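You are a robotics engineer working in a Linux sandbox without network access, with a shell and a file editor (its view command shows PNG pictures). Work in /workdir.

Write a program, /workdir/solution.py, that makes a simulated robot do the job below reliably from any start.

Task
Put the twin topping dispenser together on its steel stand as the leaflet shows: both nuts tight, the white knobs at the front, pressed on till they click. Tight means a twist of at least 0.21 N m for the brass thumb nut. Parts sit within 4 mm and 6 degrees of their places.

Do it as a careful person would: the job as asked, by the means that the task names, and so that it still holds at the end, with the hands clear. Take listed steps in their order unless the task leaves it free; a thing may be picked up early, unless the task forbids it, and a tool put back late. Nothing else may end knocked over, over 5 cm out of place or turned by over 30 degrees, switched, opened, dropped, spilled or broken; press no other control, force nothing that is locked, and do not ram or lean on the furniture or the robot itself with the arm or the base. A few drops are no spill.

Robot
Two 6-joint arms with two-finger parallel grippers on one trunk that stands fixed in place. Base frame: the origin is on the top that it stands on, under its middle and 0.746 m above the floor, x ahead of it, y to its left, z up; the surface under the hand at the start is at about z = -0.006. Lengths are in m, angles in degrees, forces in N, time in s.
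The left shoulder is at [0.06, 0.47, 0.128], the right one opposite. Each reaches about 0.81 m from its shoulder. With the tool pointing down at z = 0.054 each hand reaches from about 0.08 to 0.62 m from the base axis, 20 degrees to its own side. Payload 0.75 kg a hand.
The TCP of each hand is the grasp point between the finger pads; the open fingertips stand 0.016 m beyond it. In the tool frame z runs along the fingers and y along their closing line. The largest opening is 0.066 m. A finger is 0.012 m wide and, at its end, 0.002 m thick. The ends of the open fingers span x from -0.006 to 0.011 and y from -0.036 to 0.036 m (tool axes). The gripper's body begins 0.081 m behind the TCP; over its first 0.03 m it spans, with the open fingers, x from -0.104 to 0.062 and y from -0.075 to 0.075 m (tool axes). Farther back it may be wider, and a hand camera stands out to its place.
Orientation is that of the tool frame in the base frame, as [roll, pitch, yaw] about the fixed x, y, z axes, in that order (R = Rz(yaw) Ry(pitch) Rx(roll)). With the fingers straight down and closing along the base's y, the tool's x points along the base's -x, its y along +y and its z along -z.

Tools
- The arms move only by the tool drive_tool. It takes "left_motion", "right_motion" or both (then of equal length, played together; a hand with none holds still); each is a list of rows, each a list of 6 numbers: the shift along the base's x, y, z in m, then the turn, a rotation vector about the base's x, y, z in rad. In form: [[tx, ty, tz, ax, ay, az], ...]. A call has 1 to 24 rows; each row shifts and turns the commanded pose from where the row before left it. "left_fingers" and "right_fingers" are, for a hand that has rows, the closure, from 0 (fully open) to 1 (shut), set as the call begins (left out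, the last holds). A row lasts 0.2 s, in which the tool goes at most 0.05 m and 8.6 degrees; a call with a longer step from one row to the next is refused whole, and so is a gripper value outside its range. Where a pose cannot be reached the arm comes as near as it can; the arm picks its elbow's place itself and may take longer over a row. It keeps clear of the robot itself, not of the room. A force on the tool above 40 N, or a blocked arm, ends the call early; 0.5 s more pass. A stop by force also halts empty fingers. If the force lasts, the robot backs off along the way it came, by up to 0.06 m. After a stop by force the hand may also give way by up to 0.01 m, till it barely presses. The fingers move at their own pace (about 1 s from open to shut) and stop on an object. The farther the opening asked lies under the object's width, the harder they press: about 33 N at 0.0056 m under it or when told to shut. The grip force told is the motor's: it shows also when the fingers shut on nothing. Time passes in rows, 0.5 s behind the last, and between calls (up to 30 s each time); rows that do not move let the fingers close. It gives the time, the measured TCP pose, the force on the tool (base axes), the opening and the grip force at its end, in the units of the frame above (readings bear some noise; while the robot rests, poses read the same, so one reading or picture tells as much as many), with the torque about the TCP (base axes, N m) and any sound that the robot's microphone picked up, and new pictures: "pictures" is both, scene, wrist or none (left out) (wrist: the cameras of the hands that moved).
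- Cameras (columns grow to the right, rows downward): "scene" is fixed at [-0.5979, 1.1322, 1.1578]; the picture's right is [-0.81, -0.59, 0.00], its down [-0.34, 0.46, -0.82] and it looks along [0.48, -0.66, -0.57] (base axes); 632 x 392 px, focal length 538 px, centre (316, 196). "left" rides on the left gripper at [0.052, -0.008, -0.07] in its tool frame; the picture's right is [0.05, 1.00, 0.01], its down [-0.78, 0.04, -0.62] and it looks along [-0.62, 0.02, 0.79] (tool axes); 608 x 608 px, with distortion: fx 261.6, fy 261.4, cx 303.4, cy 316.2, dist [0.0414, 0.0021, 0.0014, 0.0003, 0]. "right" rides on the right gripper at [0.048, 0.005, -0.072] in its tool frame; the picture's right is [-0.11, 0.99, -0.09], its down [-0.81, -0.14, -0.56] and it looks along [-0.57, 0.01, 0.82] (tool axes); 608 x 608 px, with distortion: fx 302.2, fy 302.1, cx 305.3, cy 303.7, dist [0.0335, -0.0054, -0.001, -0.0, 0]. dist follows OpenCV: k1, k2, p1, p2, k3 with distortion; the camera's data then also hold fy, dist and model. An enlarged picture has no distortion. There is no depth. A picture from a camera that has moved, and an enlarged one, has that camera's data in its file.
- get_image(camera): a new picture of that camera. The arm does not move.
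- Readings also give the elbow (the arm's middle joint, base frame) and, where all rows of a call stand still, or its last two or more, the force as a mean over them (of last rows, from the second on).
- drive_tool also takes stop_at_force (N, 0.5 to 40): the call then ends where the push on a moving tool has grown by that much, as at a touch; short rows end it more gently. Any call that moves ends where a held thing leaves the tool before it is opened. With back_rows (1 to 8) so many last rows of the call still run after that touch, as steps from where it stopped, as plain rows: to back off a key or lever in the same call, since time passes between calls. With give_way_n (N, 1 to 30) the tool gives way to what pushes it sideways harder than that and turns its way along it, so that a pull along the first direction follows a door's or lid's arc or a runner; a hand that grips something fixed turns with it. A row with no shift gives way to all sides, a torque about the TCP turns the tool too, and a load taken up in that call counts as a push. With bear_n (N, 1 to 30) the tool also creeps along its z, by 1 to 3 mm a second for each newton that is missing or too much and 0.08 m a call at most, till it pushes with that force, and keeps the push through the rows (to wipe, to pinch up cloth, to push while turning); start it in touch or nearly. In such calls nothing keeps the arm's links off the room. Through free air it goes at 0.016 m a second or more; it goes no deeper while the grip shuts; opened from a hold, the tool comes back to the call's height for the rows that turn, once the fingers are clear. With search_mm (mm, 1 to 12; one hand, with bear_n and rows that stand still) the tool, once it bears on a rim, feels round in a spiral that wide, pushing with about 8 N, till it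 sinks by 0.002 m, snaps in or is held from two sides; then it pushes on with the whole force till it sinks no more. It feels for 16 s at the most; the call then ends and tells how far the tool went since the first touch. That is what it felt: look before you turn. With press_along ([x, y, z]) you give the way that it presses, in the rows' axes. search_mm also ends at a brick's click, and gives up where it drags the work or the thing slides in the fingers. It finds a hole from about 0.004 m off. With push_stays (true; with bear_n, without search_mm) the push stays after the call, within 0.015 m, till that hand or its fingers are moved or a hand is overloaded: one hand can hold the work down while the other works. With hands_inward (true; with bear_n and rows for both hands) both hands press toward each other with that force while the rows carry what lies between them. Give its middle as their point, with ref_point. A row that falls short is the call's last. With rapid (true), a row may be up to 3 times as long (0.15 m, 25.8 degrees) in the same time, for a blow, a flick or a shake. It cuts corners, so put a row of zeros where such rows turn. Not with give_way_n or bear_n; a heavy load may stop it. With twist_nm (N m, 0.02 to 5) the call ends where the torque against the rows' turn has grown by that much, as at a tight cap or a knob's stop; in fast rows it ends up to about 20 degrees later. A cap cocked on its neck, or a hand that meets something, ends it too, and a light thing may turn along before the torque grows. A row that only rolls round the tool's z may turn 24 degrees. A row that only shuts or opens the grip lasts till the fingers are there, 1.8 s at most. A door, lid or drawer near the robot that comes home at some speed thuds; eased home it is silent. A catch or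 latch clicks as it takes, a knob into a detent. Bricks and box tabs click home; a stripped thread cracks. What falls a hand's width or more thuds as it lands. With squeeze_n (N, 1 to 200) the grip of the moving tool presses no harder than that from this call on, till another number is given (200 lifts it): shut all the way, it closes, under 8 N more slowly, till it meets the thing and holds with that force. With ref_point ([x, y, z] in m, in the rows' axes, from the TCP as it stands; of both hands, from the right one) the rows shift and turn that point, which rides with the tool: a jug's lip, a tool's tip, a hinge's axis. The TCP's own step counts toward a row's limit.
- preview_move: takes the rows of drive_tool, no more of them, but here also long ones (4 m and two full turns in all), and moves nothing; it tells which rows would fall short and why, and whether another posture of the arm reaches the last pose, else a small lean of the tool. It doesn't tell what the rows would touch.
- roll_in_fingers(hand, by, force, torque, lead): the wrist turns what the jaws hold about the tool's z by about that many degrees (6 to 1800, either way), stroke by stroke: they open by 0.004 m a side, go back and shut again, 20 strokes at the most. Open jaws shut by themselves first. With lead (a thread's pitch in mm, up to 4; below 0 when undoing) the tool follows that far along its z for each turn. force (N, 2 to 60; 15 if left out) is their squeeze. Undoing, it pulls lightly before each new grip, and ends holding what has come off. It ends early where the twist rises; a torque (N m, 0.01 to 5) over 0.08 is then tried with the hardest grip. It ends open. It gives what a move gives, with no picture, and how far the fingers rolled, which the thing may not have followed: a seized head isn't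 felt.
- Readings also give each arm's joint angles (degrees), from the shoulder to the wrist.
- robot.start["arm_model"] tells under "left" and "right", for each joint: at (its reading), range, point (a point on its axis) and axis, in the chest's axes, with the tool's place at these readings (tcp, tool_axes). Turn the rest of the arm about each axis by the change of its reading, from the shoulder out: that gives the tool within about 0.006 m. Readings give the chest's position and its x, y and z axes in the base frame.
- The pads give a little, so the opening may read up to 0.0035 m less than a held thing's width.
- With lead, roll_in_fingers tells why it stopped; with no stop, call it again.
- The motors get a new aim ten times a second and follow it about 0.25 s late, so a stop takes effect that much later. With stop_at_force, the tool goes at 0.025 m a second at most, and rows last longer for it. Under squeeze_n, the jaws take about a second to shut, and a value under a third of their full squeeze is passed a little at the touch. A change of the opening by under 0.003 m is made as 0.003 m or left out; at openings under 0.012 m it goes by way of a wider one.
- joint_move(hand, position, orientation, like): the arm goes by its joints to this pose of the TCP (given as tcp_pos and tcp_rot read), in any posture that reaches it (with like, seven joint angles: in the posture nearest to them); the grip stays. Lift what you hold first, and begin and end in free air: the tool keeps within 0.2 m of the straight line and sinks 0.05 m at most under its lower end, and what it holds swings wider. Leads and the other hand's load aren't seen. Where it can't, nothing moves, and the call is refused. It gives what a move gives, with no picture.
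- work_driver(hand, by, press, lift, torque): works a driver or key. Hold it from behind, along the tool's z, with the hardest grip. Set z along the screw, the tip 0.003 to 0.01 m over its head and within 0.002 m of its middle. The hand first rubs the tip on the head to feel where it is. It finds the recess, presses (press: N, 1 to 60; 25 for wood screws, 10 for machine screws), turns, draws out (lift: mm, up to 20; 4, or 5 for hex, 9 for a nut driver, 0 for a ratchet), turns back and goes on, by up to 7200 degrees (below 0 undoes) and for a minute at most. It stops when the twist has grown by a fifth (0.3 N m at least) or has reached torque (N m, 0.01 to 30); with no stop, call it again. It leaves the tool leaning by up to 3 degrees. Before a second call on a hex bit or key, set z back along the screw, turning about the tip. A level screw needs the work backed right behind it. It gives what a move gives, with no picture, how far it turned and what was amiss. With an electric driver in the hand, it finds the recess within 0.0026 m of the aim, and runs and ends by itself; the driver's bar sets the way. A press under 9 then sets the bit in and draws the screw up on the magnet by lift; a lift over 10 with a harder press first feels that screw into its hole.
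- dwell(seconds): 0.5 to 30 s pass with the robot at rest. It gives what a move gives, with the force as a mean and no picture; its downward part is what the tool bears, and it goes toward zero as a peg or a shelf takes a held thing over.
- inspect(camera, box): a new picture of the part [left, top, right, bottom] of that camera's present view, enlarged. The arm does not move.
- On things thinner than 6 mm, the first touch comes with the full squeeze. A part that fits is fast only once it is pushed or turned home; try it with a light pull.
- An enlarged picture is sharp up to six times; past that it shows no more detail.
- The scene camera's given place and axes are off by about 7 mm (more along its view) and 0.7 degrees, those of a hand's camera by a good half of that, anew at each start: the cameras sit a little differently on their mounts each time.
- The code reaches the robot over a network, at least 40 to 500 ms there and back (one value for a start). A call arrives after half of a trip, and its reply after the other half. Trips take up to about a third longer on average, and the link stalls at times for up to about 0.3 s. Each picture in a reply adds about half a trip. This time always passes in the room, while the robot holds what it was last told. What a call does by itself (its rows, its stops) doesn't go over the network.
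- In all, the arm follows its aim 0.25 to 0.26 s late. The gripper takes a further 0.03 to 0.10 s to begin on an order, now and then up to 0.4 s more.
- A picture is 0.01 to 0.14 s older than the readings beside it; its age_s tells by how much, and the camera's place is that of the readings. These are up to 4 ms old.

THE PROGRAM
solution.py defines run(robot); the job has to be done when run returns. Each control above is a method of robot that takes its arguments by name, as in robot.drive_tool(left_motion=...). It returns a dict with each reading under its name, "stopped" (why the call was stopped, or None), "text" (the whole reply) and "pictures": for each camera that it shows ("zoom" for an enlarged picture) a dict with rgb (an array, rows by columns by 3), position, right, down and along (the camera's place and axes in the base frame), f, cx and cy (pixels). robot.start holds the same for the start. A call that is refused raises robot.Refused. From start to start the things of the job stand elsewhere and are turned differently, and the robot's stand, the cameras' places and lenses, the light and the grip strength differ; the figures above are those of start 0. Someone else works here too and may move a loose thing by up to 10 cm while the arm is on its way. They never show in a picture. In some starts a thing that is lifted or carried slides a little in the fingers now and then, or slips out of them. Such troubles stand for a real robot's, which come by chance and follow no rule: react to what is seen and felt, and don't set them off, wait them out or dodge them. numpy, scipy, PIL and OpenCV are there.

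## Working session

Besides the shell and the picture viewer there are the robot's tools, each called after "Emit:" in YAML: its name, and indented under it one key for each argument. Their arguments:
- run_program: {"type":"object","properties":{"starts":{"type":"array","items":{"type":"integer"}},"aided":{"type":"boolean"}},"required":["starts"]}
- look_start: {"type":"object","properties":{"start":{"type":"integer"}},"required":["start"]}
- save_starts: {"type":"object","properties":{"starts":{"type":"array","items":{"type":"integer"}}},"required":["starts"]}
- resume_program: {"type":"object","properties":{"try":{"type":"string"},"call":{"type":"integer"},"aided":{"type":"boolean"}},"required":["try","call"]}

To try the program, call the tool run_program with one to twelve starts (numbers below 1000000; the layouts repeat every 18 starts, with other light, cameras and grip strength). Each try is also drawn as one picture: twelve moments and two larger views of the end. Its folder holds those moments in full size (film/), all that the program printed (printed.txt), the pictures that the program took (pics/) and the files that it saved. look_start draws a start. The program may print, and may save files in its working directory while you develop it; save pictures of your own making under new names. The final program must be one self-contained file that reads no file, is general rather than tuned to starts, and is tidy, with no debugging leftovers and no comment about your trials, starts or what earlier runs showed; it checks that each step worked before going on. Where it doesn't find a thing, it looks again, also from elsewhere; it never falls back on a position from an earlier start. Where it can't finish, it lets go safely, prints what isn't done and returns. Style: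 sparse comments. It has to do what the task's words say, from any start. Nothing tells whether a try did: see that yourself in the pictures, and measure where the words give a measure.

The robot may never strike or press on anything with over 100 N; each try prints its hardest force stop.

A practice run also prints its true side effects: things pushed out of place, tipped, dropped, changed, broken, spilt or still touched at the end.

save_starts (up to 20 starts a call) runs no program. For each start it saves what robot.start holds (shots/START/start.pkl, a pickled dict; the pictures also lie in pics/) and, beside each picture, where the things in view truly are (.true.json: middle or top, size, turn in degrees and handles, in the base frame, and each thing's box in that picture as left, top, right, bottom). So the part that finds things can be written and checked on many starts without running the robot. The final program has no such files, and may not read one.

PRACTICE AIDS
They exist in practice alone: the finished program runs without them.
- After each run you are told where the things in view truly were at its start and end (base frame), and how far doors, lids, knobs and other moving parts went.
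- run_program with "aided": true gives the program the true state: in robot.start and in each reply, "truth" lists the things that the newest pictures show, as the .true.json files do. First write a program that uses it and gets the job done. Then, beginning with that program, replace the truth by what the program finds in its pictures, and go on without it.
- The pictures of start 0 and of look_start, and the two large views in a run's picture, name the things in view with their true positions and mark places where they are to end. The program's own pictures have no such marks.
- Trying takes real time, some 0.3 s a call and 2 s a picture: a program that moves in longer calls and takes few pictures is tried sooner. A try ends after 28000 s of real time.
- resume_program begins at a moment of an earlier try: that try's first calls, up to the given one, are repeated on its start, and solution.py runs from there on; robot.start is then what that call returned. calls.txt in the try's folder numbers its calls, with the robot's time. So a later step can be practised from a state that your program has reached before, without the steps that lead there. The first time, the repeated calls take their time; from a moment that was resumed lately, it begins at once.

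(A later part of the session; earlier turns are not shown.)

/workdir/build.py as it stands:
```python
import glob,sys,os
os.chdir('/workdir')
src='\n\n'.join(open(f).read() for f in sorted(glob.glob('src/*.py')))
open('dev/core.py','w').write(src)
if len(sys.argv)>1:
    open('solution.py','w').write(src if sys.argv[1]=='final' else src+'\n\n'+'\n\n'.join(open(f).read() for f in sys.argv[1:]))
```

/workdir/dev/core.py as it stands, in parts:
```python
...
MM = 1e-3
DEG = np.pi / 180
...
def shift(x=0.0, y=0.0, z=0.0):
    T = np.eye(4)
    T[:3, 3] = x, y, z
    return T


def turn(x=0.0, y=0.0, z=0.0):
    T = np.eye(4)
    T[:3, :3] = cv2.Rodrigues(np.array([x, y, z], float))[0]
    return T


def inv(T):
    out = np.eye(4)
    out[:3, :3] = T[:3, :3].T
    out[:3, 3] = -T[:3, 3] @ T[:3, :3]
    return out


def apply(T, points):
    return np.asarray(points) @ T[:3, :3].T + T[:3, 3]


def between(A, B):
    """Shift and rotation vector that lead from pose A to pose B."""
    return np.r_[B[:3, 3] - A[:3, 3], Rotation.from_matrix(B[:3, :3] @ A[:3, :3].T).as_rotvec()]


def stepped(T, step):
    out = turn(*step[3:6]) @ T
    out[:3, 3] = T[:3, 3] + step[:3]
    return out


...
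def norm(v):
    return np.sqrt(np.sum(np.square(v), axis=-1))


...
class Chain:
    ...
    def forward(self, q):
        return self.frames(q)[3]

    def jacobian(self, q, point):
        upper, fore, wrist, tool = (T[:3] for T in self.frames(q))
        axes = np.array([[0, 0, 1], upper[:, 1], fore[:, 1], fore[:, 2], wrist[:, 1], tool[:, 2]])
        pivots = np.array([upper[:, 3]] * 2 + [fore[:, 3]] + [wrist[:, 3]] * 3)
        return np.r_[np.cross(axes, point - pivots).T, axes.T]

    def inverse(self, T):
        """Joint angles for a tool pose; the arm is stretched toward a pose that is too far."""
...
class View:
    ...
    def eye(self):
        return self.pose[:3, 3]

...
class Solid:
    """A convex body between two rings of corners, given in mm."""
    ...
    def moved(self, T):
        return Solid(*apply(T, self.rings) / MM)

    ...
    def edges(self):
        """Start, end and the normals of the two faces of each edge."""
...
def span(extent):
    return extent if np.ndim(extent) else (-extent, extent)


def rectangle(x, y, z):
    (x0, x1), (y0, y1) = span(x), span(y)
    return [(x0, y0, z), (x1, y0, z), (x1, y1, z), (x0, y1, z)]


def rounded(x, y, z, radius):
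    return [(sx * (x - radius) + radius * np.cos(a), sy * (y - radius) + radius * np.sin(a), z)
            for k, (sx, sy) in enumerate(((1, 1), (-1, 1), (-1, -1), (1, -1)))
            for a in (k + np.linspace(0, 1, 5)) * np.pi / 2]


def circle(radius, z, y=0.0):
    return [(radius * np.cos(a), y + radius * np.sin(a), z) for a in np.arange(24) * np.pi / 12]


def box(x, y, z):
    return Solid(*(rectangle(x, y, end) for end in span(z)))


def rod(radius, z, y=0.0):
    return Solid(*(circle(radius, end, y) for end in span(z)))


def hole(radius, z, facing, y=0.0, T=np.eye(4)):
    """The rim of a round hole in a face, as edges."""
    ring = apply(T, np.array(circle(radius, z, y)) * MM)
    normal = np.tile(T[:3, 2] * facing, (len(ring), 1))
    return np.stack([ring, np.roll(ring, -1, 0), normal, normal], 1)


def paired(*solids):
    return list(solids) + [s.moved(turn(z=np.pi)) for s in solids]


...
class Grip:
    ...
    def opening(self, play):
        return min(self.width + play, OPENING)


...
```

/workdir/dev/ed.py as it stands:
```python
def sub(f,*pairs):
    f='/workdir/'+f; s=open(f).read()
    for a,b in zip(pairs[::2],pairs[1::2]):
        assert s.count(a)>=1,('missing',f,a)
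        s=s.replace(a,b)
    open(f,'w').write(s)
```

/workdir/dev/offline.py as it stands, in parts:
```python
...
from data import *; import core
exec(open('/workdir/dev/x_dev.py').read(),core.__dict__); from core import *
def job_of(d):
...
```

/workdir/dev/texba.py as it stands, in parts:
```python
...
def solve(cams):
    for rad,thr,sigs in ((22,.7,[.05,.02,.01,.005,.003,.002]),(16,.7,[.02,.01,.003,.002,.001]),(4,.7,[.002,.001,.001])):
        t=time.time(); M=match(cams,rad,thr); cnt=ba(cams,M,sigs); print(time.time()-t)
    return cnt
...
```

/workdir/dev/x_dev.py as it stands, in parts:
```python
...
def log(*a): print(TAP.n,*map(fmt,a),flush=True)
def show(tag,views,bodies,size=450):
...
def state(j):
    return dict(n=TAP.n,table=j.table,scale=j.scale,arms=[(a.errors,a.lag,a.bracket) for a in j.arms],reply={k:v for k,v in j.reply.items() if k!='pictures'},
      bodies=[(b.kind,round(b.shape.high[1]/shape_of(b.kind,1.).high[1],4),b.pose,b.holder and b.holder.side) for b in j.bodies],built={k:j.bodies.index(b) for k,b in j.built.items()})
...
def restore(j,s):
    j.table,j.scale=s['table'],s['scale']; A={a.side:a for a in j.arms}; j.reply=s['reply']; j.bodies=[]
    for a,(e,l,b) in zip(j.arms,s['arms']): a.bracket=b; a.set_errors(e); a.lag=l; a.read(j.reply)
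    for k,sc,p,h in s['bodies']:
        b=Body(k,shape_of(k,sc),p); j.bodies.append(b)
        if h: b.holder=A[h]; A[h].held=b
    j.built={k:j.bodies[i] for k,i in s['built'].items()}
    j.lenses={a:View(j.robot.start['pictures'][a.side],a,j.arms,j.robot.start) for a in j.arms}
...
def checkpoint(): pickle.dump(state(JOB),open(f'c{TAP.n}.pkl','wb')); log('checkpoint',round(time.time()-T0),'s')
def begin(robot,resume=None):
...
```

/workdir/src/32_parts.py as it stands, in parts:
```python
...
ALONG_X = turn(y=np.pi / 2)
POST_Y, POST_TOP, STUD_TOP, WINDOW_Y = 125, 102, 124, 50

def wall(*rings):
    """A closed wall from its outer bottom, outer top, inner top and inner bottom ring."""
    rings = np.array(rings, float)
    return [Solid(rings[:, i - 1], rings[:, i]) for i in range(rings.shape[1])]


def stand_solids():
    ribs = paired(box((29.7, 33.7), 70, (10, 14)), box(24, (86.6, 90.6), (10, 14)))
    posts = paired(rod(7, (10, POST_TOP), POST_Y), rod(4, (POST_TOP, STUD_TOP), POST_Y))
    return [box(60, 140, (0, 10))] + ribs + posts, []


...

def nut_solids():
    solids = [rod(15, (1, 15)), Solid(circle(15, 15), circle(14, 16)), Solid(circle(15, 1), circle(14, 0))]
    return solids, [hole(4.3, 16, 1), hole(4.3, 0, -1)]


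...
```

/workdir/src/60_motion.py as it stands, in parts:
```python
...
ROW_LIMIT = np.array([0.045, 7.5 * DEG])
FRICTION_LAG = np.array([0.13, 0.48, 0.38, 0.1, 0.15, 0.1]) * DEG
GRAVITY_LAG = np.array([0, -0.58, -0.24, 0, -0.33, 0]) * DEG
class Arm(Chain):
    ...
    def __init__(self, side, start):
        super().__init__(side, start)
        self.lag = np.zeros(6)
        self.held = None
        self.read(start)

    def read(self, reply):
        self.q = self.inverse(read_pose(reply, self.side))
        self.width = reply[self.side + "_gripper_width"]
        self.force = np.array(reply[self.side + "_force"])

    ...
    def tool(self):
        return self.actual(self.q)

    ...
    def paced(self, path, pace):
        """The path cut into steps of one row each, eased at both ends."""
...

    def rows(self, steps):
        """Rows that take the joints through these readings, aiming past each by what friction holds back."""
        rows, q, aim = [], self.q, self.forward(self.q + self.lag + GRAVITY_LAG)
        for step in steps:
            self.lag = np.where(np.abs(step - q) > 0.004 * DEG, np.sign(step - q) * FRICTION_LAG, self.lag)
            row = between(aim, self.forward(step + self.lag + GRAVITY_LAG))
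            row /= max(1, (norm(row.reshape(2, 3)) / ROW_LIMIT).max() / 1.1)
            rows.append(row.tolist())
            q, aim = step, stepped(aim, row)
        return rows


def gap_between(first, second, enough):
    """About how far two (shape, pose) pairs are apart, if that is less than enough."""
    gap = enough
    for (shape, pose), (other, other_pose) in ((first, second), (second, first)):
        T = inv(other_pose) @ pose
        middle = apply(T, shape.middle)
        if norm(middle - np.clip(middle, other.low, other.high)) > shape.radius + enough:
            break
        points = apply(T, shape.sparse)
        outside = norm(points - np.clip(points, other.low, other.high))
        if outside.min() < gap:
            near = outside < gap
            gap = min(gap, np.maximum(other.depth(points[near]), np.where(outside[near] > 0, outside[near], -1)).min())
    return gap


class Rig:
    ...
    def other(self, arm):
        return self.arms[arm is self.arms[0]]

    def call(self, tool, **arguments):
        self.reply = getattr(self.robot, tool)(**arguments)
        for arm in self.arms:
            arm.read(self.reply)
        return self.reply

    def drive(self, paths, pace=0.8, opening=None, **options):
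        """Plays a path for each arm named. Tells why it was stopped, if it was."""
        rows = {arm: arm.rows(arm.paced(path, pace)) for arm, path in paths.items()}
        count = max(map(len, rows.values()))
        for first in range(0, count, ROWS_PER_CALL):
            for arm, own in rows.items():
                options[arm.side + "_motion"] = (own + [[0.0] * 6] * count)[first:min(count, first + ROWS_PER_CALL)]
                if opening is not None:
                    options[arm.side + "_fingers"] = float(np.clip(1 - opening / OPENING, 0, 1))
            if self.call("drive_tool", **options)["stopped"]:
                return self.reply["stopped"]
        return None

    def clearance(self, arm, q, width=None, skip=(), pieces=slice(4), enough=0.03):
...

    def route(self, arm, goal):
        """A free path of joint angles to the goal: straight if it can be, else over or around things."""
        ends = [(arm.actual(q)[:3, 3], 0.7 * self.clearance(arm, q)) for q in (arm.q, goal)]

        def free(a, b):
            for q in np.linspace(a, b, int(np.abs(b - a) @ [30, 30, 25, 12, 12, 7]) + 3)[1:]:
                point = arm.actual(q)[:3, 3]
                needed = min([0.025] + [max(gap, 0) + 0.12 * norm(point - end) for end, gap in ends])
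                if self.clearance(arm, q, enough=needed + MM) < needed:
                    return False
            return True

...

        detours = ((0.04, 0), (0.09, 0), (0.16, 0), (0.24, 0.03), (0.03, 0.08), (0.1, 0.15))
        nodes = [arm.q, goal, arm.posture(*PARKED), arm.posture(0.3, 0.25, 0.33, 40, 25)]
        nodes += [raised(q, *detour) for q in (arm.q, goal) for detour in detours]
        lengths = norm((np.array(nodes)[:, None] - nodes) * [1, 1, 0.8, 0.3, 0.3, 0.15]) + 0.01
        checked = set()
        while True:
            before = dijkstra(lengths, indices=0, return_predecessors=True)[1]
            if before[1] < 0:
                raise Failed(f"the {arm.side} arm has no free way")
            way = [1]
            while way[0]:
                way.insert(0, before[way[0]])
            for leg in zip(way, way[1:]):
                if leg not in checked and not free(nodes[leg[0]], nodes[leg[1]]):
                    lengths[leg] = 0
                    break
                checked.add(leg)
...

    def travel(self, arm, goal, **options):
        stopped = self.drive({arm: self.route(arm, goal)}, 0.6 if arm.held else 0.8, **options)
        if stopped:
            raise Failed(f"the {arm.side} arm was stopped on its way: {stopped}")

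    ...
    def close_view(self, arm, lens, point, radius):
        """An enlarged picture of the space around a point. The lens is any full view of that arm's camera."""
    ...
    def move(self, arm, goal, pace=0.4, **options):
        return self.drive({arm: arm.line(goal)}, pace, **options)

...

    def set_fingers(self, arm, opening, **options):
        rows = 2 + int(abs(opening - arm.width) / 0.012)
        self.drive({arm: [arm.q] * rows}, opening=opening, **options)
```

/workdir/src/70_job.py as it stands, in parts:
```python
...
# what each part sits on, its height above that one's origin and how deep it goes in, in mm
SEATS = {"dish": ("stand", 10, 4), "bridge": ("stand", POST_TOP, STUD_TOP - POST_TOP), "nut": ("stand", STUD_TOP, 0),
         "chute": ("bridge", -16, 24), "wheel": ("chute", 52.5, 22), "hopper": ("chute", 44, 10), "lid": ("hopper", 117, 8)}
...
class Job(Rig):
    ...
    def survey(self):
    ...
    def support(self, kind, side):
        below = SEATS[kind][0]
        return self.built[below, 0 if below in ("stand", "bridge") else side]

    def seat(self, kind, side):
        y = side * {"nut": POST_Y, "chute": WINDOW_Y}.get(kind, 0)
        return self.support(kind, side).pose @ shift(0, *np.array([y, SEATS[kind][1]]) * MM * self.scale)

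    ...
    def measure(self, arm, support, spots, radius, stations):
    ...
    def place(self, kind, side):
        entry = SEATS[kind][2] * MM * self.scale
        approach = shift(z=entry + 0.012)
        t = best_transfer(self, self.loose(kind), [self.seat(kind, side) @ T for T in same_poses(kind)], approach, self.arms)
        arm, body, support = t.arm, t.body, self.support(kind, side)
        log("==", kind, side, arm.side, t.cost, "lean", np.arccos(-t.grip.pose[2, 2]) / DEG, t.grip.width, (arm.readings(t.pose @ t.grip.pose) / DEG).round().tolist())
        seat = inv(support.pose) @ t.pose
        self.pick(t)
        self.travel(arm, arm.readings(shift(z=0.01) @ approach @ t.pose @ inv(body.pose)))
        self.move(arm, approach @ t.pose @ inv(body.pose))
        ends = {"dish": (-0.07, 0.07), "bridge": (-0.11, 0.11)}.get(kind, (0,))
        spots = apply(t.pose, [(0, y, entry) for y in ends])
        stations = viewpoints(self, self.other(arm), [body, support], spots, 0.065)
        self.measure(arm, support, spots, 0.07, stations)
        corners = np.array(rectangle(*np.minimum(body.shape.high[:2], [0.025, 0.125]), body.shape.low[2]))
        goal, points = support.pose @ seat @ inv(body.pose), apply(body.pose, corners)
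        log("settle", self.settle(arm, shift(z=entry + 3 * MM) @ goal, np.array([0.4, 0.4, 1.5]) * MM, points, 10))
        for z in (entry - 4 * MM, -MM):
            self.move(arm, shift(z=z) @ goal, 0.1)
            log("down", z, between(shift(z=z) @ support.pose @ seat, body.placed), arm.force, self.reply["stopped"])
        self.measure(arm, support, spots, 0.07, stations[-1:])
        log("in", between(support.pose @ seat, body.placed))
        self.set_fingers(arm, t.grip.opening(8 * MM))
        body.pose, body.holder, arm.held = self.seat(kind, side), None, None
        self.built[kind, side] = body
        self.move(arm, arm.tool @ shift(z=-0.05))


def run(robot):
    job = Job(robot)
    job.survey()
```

```bash
cd /workdir && python3 - <<'E'
import sys,re; sys.path.insert(0,'dev')
from ed import sub
s=open('src/32_parts.py').read(); a=s.index('def stand_solids'); b=s.index('def nut_solids')
s=s[:a]+'''def bar(length, y, z, radius):
    """A bar along x with rounded edges."""
    ends = (rounded(np.ptp(z) / 2, np.ptp(span(y)) / 2, end, radius) for end in span(length))
    return Solid(*ends).moved(shift(0, np.mean(span(y)) * MM, np.mean(z) * MM) @ ALONG_X)


def stand_solids():
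    across = turn(z=np.pi / 2)
    plate = [bar(56.3, 139.4, (0, 13.5), 3.1), bar(136.3, 59.4, (0, 13.5), 3.1).moved(across)]
    ribs = paired(bar(69.7, (29.5, 33.3), (11, 17), 0.9).moved(across), bar(23.6, (86.5, 90.5), (11, 17), 0.9))
    post = [rod(7, (13, 103.4), POST_Y), Solid(circle(7, 103.4, POST_Y), circle(5.8, POST_TOP, POST_Y))]
    stud = [rod(3.95, (POST_TOP, 124), POST_Y), Solid(circle(3.95, 124, POST_Y), circle(2.9, STUD_TOP, POST_Y))]
    return plate + ribs + paired(*post, *stud), []


def dish_solids():
    floor = Solid(rounded(24, 81.6, 0, 5.5), rounded(24, 81.6, 2.8, 5.5))
    return [floor] + wall(rounded(26.2, 83.8, 0, 7.5), rounded(28, 85.2, 20, 7.5),
                          rounded(25.8, 83, 20, 5.5), rounded(24, 81.6, 0, 5.5)), []


def bridge_solids():
    z = (0.15, 7.85)
    holes = [hole(4.6, end, facing, y) for y in (-POST_Y, POST_Y) for end, facing in zip(z, (-1, 1))]
    return [box(15.6, 31.4, z)] + paired(box((15.6, 27.9), 139.7, z), box(15.6, (68.6, 139.7), z)), holes


'''+s[b:]
open('src/32_parts.py','w').write(s.replace('125, 102, 124, 50','125, 105, 125, 50'))
s=open('src/60_motion.py').read(); a=s.index('    def rows(self'); b=s.index('def gap_between')
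s=s[:a]+'''    def rows(self, steps):
        """Rows that take the joints through these readings, aiming past each by what the joint lags behind."""
        rows, q, aims = [], self.q, self.inverse(self.aim)
        for step in steps:
            moving = np.abs(step - q) > 1e-6
            self.rising = np.where(moving, step > q, self.rising)
            aims = np.where(moving, step + self.lag, aims)
            row = between(self.aim, self.forward(aims))
            row /= max(1, (norm(row.reshape(2, 3)) / ROW_LIMIT).max() / 1.1)
            rows.append(row.round(7).tolist())
            q, self.aim = step, stepped(self.aim, row)
        return rows

    @property
    def lag(self):
        return np.where(self.rising, self.lags[1], self.lags[0])

    def learn(self, start, goal):
        """Corrects the lags by how far a move through free air fell short."""
        short = np.clip(goal - self.q, -DEG, DEG) * (np.abs(goal - start) > 1e-6)
        self.lags += short * np.where([~self.rising, self.rising], 0.7, [0.4, 0.3, 0.4, 0.6, 0.6, 0.6])

    def reset_aim(self):
        self.lags = GRAVITY_LAG + np.outer([-1, 1], FRICTION_LAG)
        self.aim = self.forward(self.q + self.lag)


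'''+s[b:]
open('src/60_motion.py','w').write(s)
sub('src/60_motion.py','[0.13, 0.48, 0.38, 0.1, 0.15, 0.1]','[0.11, 0.5, 0.3, 0.03, 0.06, 0.03]',
'''        self.lag = np.zeros(6)
        self.held = None
        self.read(start)
''','''        self.held = None
        self.rising = np.zeros(6, bool)
        self.read(start)
        self.reset_aim()
''','''        rows = {arm: arm.rows(arm.paced(path, pace)) for arm, path in paths.items()}
''','''        starts = {arm: arm.q for arm in paths}
        rows = {arm: arm.rows(arm.paced(path, pace)) for arm, path in paths.items()}
''','opening=None, **options):','opening=None, touching=False, **options):','''                return self.reply["stopped"]
        return None
''','''                break
        for arm, path in paths.items():
            if self.reply["stopped"]:
                arm.reset_aim()
            elif not touching:
                arm.learn(starts[arm], path[-1])
        return self.reply["stopped"]
''','''    def travel(self, arm, goal, **options):
''','''    def travel(self, arm, goal, **options):
        arm.reset_aim()
''','''    def set_fingers(''','''    def trim(self, arm, goal, point, radius, tolerance=0.25 * MM):
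        """Trims the wrist till the shoulder alone can bring this point of the tool frame, and the heading, to the goal's.

        The joints stick and slip, so each is left alone once it is right.
        """
        for left in range(8, -1, -1):
            here = apply(arm.tool, point)
            effect = arm.jacobian(arm.q + arm.offsets, here)[np.ix_([0, 1, 2, 5], [1, 3, 4, 5])] * [[1], [1], [1], [radius]]
            miss = np.r_[apply(goal, point) - here, between(arm.tool, goal)[5] * radius]
            change = np.linalg.solve(effect.T @ effect + 2e-5 * np.eye(4), effect.T @ miss)[1:]
            off = np.abs(change) * norm(effect.T[1:]) > tolerance * (1 + (8 - left) / 8)
            if not off.any() or not left:
                log("trim", 8 - left, change * norm(effect.T[1:]), between(goal, arm.tool))
                return
            self.drive({arm: [arm.q + np.r_[0, 0, 0, change * off]]})

    def dip(self, arm, depth):
        """Lowers the tool by the shoulder alone."""
        lever = norm(arm.tool[:2, 3] - arm.shoulder[:2])
        self.drive({arm: [arm.q + np.eye(6)[1] * depth / lever]}, 0.06, touching=True)

    def set_fingers(''')
s=open('src/70_job.py').read(); a=s.index('        self.measure(arm, support, spots, 0.07, stations)\n'); b=s.index('        self.set_fingers(arm, t.grip.opening(8')
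s=s[:a]+'''        corners = np.array(rectangle(*np.minimum(body.shape.high[:2], [0.025, 0.125]), body.shape.low[2]))
        for attempt in range(9):
            self.measure(arm, support, spots, 0.07, stations[-1:] if attempt else stations)
            heights = apply(inv(support.pose @ seat) @ body.placed, corners)[:, 2] - body.shape.low[2]
            heights = (apply(body.placed, corners) - apply(support.pose @ seat, corners))[:, 2]
            log("at", between(support.pose @ seat, body.placed), heights.min() / MM, heights.max() / MM, arm.force)
            goal = support.pose @ seat @ inv(body.pose)
            if heights.max() < 1.3 * MM:
                break
            if heights.max() < entry - 1.5 * MM:
                self.move(arm, shift(z=-2 * MM) @ goal, 0.1, touching=True)
                continue
            if attempt:
                self.move(arm, shift(z=entry + 10 * MM) @ goal, 0.15, touching=True)
            for z in (6, 3):
                self.move(arm, shift(z=entry + z * MM) @ goal, 0.1)
                log("  move", between(shift(z=entry + z * MM) @ goal, arm.tool))
            self.trim(arm, shift(z=entry) @ goal, apply(body.pose, corners.mean(0)), norm(corners[0, :2]))
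            self.dip(arm, between(goal, arm.tool)[2] - entry + 4.5 * MM)
            log("dip", between(support.pose @ seat, body.placed), arm.force, self.reply["stopped"])
        if kind == "nut":
            return arm
'''+s[b:]
open('src/70_job.py','w').write(s.replace('"dish": ("stand", 10, 4)','"dish": ("stand", 13.5, 4)'))
sub('dev/x_dev.py','(a.errors,a.lag,a.bracket)','(a.errors,(a.lags,a.rising,a.aim),a.bracket)','a.lag=l; a.read(j.reply)','a.lags,a.rising,a.aim=l[:3]; a.read(j.reply)')
E
cat > dev/x_a.py <<'E'
def run(robot):
    job=begin(robot); job.survey(); checkpoint()
    for k in ('dish','bridge'): job.place(k,0); checkpoint()
    arm=job.place('nut',1); checkpoint()
    for i in range(4):
        r=job.call('roll_in_fingers',hand=arm.side,by=1080,lead=1.25,torque=.3,force=15); log(between(job.seat('nut',1)@inv(arm.held.pose),arm.tool),arm.width)
        w=job.other(arm); show('nut',[job.close_view(w,job.lenses[w],job.seat('nut',1)[:3,3],.04)],[job.bodies[0]])
    print(r['text'][:300],list(r))
E
python3 build.py dev/x_dev.py dev/x_a.py
```

```text
(no output)
```

Emit:
run_program:
  starts: [2]

```text
start 2: the program crashed; ended at 95 s after 44 calls; force stops 0; side effects: topping dish is still touched; picture: runs/011_start2/film.png
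truly, at the start (base frame, m): spill dish middle [0.23, -0.296, 0.002], turned -73.0 degrees; dispenser bridge middle [0.167, 0.036, 0.008], turned 89.0 degrees; topping chute middle [0.299, 0.213, 0.019], turned -56.0 degrees; paddle wheel middle [0.187, 0.313, 0.013], turned -101.0 degrees; topping hopper middle [0.436, 0.23, 0.055], turned 166.0 degrees; hopper lid middle [0.297, 0.455, 0.006], turned -61.0 degrees; topping chute middle [0.05, -0.272, 0.019], turned -132.0 degrees; paddle wheel middle [0.424, -0.25, 0.013], turned -85.0 degrees; topping hopper middle [0.46, 0.013, 0.055], turned 102.0 degrees; hopper lid middle [0.435, -0.451, 0.006], turned -174.0 degrees; brass thumb nut middle [0.077, 0.121, 0.0], turned -111.0 degrees; paddle knob middle [0.03, 0.309, 0.014], turned 104.0 degrees; brass thumb nut middle [0.272, -0.21, 0.0], turned -78.0 degrees; paddle knob middle [0.047, 0.242, 0.014], turned -68.0 degrees; leaflet middle [0.615, -0.273, 0.115], turned -81.0 degrees
truly, at the end (base frame, m): spill dish middle [0.229, -0.295, 0.051], turned -73.0 degrees; dispenser bridge middle [0.167, 0.036, 0.008], turned 89.0 degrees; topping chute middle [0.299, 0.213, 0.019], turned -56.0 degrees; paddle wheel middle [0.187, 0.313, 0.013], turned -101.0 degrees; topping hopper middle [0.436, 0.23, 0.055], turned 166.0 degrees; hopper lid middle [0.297, 0.455, 0.006], turned -61.0 degrees; topping chute middle [0.05, -0.272, 0.019], turned -132.0 degrees; paddle wheel middle [0.424, -0.25, 0.013], turned -85.0 degrees; topping hopper middle [0.46, 0.013, 0.055], turned 102.0 degrees; hopper lid middle [0.435, -0.451, 0.006], turned -174.0 degrees; brass thumb nut middle [0.077, 0.121, 0.0], turned -111.0 degrees; paddle knob middle [0.03, 0.309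, 0.014], turned 104.0 degrees; brass thumb nut middle [0.272, -0.21, 0.0], turned -78.0 degrees; paddle knob middle [0.047, 0.242, 0.014], turned -68.0 degrees; dispenser stand middle [0.294, 0.009, 0.054], turned -83.0 degrees; bridge rest middle [0.162, 0.008, -0.002], turned -89.0 degrees
35 0.992 -0.00767 2781 [('stand', 0.64), ('bridge', 0.62), ('dish', 0.55), ('wheel', 0.6), ('wheel', 0.62), ('nut', 0.61), ('nut', 0.49), ('knob', 0.42), ('knob', 0.55), ('lid', 0.52), ('lid', 0.62), ('chute', 0.5), ('chute', 0.48), ('hopper', 0.53), ('hopper', 0.52)]
35 checkpoint 83 s
35 == dish 0 right 1.28 lean 10 0.0555 [63.0, 36.0, 76.0, 5.0, 59.0, -39.0]
38 look [0.6 0.5 0.9 | -0.0 -0.0 -0.1] 0.601
40 settle [0.9 0.6 0.9]
42 settle [0.8 0.1 0.6]
43 width 0.0546 0.0555 [-0.5 0.7 -0.4 | 0.1 0.1 -0.1]
Traceback (most recent call last):
  File "solution.py", line 1431, in run
    for k in ('dish','bridge'): job.place(k,0); checkpoint()
                                ~~~~~~~~~^^^^^
  File "solution.py", line 1332, in place
    self.travel(arm, arm.readings(shift(z=0.01) @ approach @ t.pose @ inv(body.pose)))
    ~~~~~~~~~~~^^^^^^^^^^^^^^^^^^^^^^^^^^^^^^^^^^^^^^^^^^^^^^^^^^^^^^^^^^^^^^^^^^^^^^^
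  File "solution.py", line 1056, in travel
    stopped = self.drive({arm: self.route(arm, goal)}, 0.6 if arm.held else 0.8, **options)
                               ~~~~~~~~~~^^^^^^^^^^^
  File "solution.py", line 1042, in route
    raise Failed(f"the {arm.side} arm has no free way")
<run_path>.Failed: the right arm has no free way
```

```bash
cd /workdir && python3 - <<'E'
import sys,re; sys.path.insert(0,'dev')
from ed import sub
sub('src/60_motion.py','def route(self, arm, goal):','def route(self, arm, goal, caution=1.0):','needed = min([0.025]','needed = caution * min([0.025]','''            if before[1] < 0:
                raise''','''            if before[1] < 0 and caution > 0.3:
                return self.route(arm, goal, caution / 2)
            if before[1] < 0:
                raise''')
sub('dev/x_a.py','job=begin(robot); job.survey(); checkpoint()',"job=begin(robot,('011_start2',35))")
E
python3 build.py dev/x_dev.py dev/x_a.py; sed -n 34,38p runs/011_start2/calls.txt
```

```text
34 45.8 s get_image
35 46.1 s get_image
36 79.2 s drive_tool
37 84.3 s drive_tool
38 84.5 s get_image
```

Emit:
resume_program:
  try: "011_start2"
  call: 35

```text
start 2: the program ran to its end; ended at 282 s after 147 calls; force stops 0; side effects: the hand isn't clear of topping bridge; picture: runs/012_start2/film.png
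truly, at the start (base frame, m): spill dish middle [0.23, -0.296, 0.002], turned -73.0 degrees; dispenser bridge middle [0.167, 0.036, 0.008], turned 89.0 degrees; topping chute middle [0.299, 0.213, 0.019], turned -56.0 degrees; paddle wheel middle [0.187, 0.313, 0.013], turned -101.0 degrees; topping hopper middle [0.436, 0.23, 0.055], turned 166.0 degrees; hopper lid middle [0.297, 0.455, 0.006], turned -61.0 degrees; topping chute middle [0.05, -0.272, 0.019], turned -132.0 degrees; paddle wheel middle [0.424, -0.25, 0.013], turned -85.0 degrees; topping hopper middle [0.46, 0.013, 0.055], turned 102.0 degrees; hopper lid middle [0.435, -0.451, 0.006], turned -174.0 degrees; brass thumb nut middle [0.077, 0.121, 0.0], turned -111.0 degrees; paddle knob middle [0.03, 0.309, 0.014], turned 104.0 degrees; brass thumb nut middle [0.272, -0.21, 0.0], turned -78.0 degrees; paddle knob middle [0.047, 0.242, 0.014], turned -68.0 degrees; leaflet middle [0.615, -0.273, 0.115], turned -81.0 degrees
truly, at the end (base frame, m): spill dish middle [0.295, 0.009, 0.015], turned -83.0 degrees; dispenser bridge middle [0.295, 0.008, 0.101], turned 97.0 degrees; topping chute middle [0.299, 0.213, 0.019], turned -56.0 degrees; paddle wheel middle [0.187, 0.313, 0.013], turned -101.0 degrees; topping hopper middle [0.436, 0.23, 0.055], turned 166.0 degrees; hopper lid middle [0.297, 0.455, 0.006], turned -61.0 degrees; topping chute middle [0.05, -0.272, 0.019], turned -132.0 degrees; paddle wheel middle [0.424, -0.25, 0.013], turned -85.0 degrees; topping hopper middle [0.46, 0.013, 0.055], turned 102.0 degrees; hopper lid middle [0.435, -0.451, 0.006], turned -174.0 degrees; brass thumb nut middle [0.003, 0.094, 0.0], turned -108.0 degrees; paddle knob middle [0.03, 0.309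, 0.014], turned 104.0 degrees; brass thumb nut middle [0.272, -0.21, 0.0], turned -78.0 degrees; paddle knob middle [0.047, 0.242, 0.014], turned -68.0 degrees; dispenser stand middle [0.294, 0.009, 0.054], turned -83.0 degrees; bridge rest middle [0.162, 0.007, -0.002], turned -89.0 degrees
5.1 | 0.5 0.2 0.0] [-2.1 3.5 -0.6] None
136 measure [-0.1 0.2 0.1 | 0.0 -0.4 0.2] [-0.0 0.0 -0.0 | -0.0 0.0 -0.0] [0.86, 0.84, 0.7, 0.72, 0.72, 0.71]
136 at [-0.0 -0.8 15.2 | 0.5 -0.2 0.2] 14 16.4 [-2.1 3.5 -0.6]
140 measure [0.4 -0.2 0.2 | 0.2 0.1 0.0] [-0.0 0.0 -0.0 | -0.0 0.0 -0.0] [0.82, 0.84, 0.71, 0.69, 0.71, 0.64]
140 at [1.0 -0.5 0.1 | 0.1 -0.1 0.2] -0.223 0.369 [0.7 -4.1 7.4]
142 checkpoint 158 s
142 == nut 1 left 0.359 lean 0 0.0298 [-57.0, 11.0, 93.0, 3.0, 77.0, -3.0]
146 look [-5.4 -0.9 -0.0 | -0.0 -0.0 0.2] 0.00379
150 settle [0.4 0.2 0.3]
151 settle [0.2 0.5 0.4]
152 width 0 0.0298 [-0.2 0.1 -1.2 | -0.1 -0.1 0.1]
162 measure [-5.3 -3.8 1.7 | 1.9 -4.9 -0.2] [-0.0 0.0 -0.0 | -0.0 -0.0 0.0] [0.31, 0.42, 0.05, 0.72, 0.65, 0.68]
162 at [-5.3 -3.8 13.4 | 1.7 -4.9 -0.0] 11.8 15.1 [1.6 -2.1 3.3]
163   move [-1.1 -1.1 0.6 | -0.0 -0.2 0.1]
164   move [-0.5 -1.1 0.7 | 0.1 0.2 0.0]
171 trim 7 [0.2 -0.3 0.0] [-0.3 0.1 1.5 | 0.0 0.4 0.0]
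172 dip [0.4 0.4 -3.0 | 0.4 0.6 0.2] [1.1 -1.3 3.0] None
174 measure [-1.9 3.2 -3.4 | 0.5 -3.2 -0.8] [-0.0 -0.0 0.0 | -0.0 -0.0 0.0] [0.39, 0.18, 0.58, 0.62]
174 at [-1.5 3.6 -6.4 | 0.9 -2.6 -0.6] -7.27 -5.51 [1.1 -1.3 3.0]
174 checkpoint 201 s
175   > roll_in_fingers fingers rolled: 0.0 | strokes: 0 | stopped: the jaws are shut, and hold nothing
175 [3.8 -4.1 -6.0 | 2.1 -1.8 -60.6] 0
177   > roll_in_fingers fingers rolled: 0.0 | strokes: 0 | stopped: the jaws are shut, and hold nothing
177 [3.8 -4.1 -6.0 | 2.1 -1.8 -60.6] 0
179   > roll_in_fingers fingers rolled: 0.0 | strokes: 0 | stopped: the jaws are shut, and hold nothing
179 [3.8 -4.1 -6.0 | 2.1 -1.8 -60.6] 0
181   > roll_in_fingers fingers rolled: 0.0 | strokes: 0 | stopped: the jaws are shut, and hold nothing
181 [3.8 -4.1 -6.0 | 2.1 -1.8 -60.6] 0
time: 281.3
left_tcp_pos: [0.2907, 0.1402, 0.128]
left_tcp_rot: [-175.7, 0.7, 65.7]
left_force: [0.9, -1.1, 3.8]
left_mean force: [0.82, -1.55, 3.26]
left_ft_torque: [0.15, 0.08, -0.02]
left_gripper_width: 0.0
left_grasp_force: 25.9
left_joint angles: [53.7, 12.9, 0.0, 92.6, 2.7, 77.9, -61.3]
left_e ['stopped', 'text', 'time', 'left_tcp_pos', 'left_tcp_rot', 'left_force', 'left_mean force', 'left_ft_torque', 'left_gripper_width', 'left_grasp_force', 'left_joint angles', 'left_elbow', 'right_tcp_pos', 'right_tcp_rot', 'right_force', 'right_mean force', 'right_ft_torque', 'right_gripper_width', 'right_grasp_force', 'right_joint angles', 'right_elbow', 'chest position', 'chest axes', 'fingers rolled', 'strokes', 'pictures']
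```

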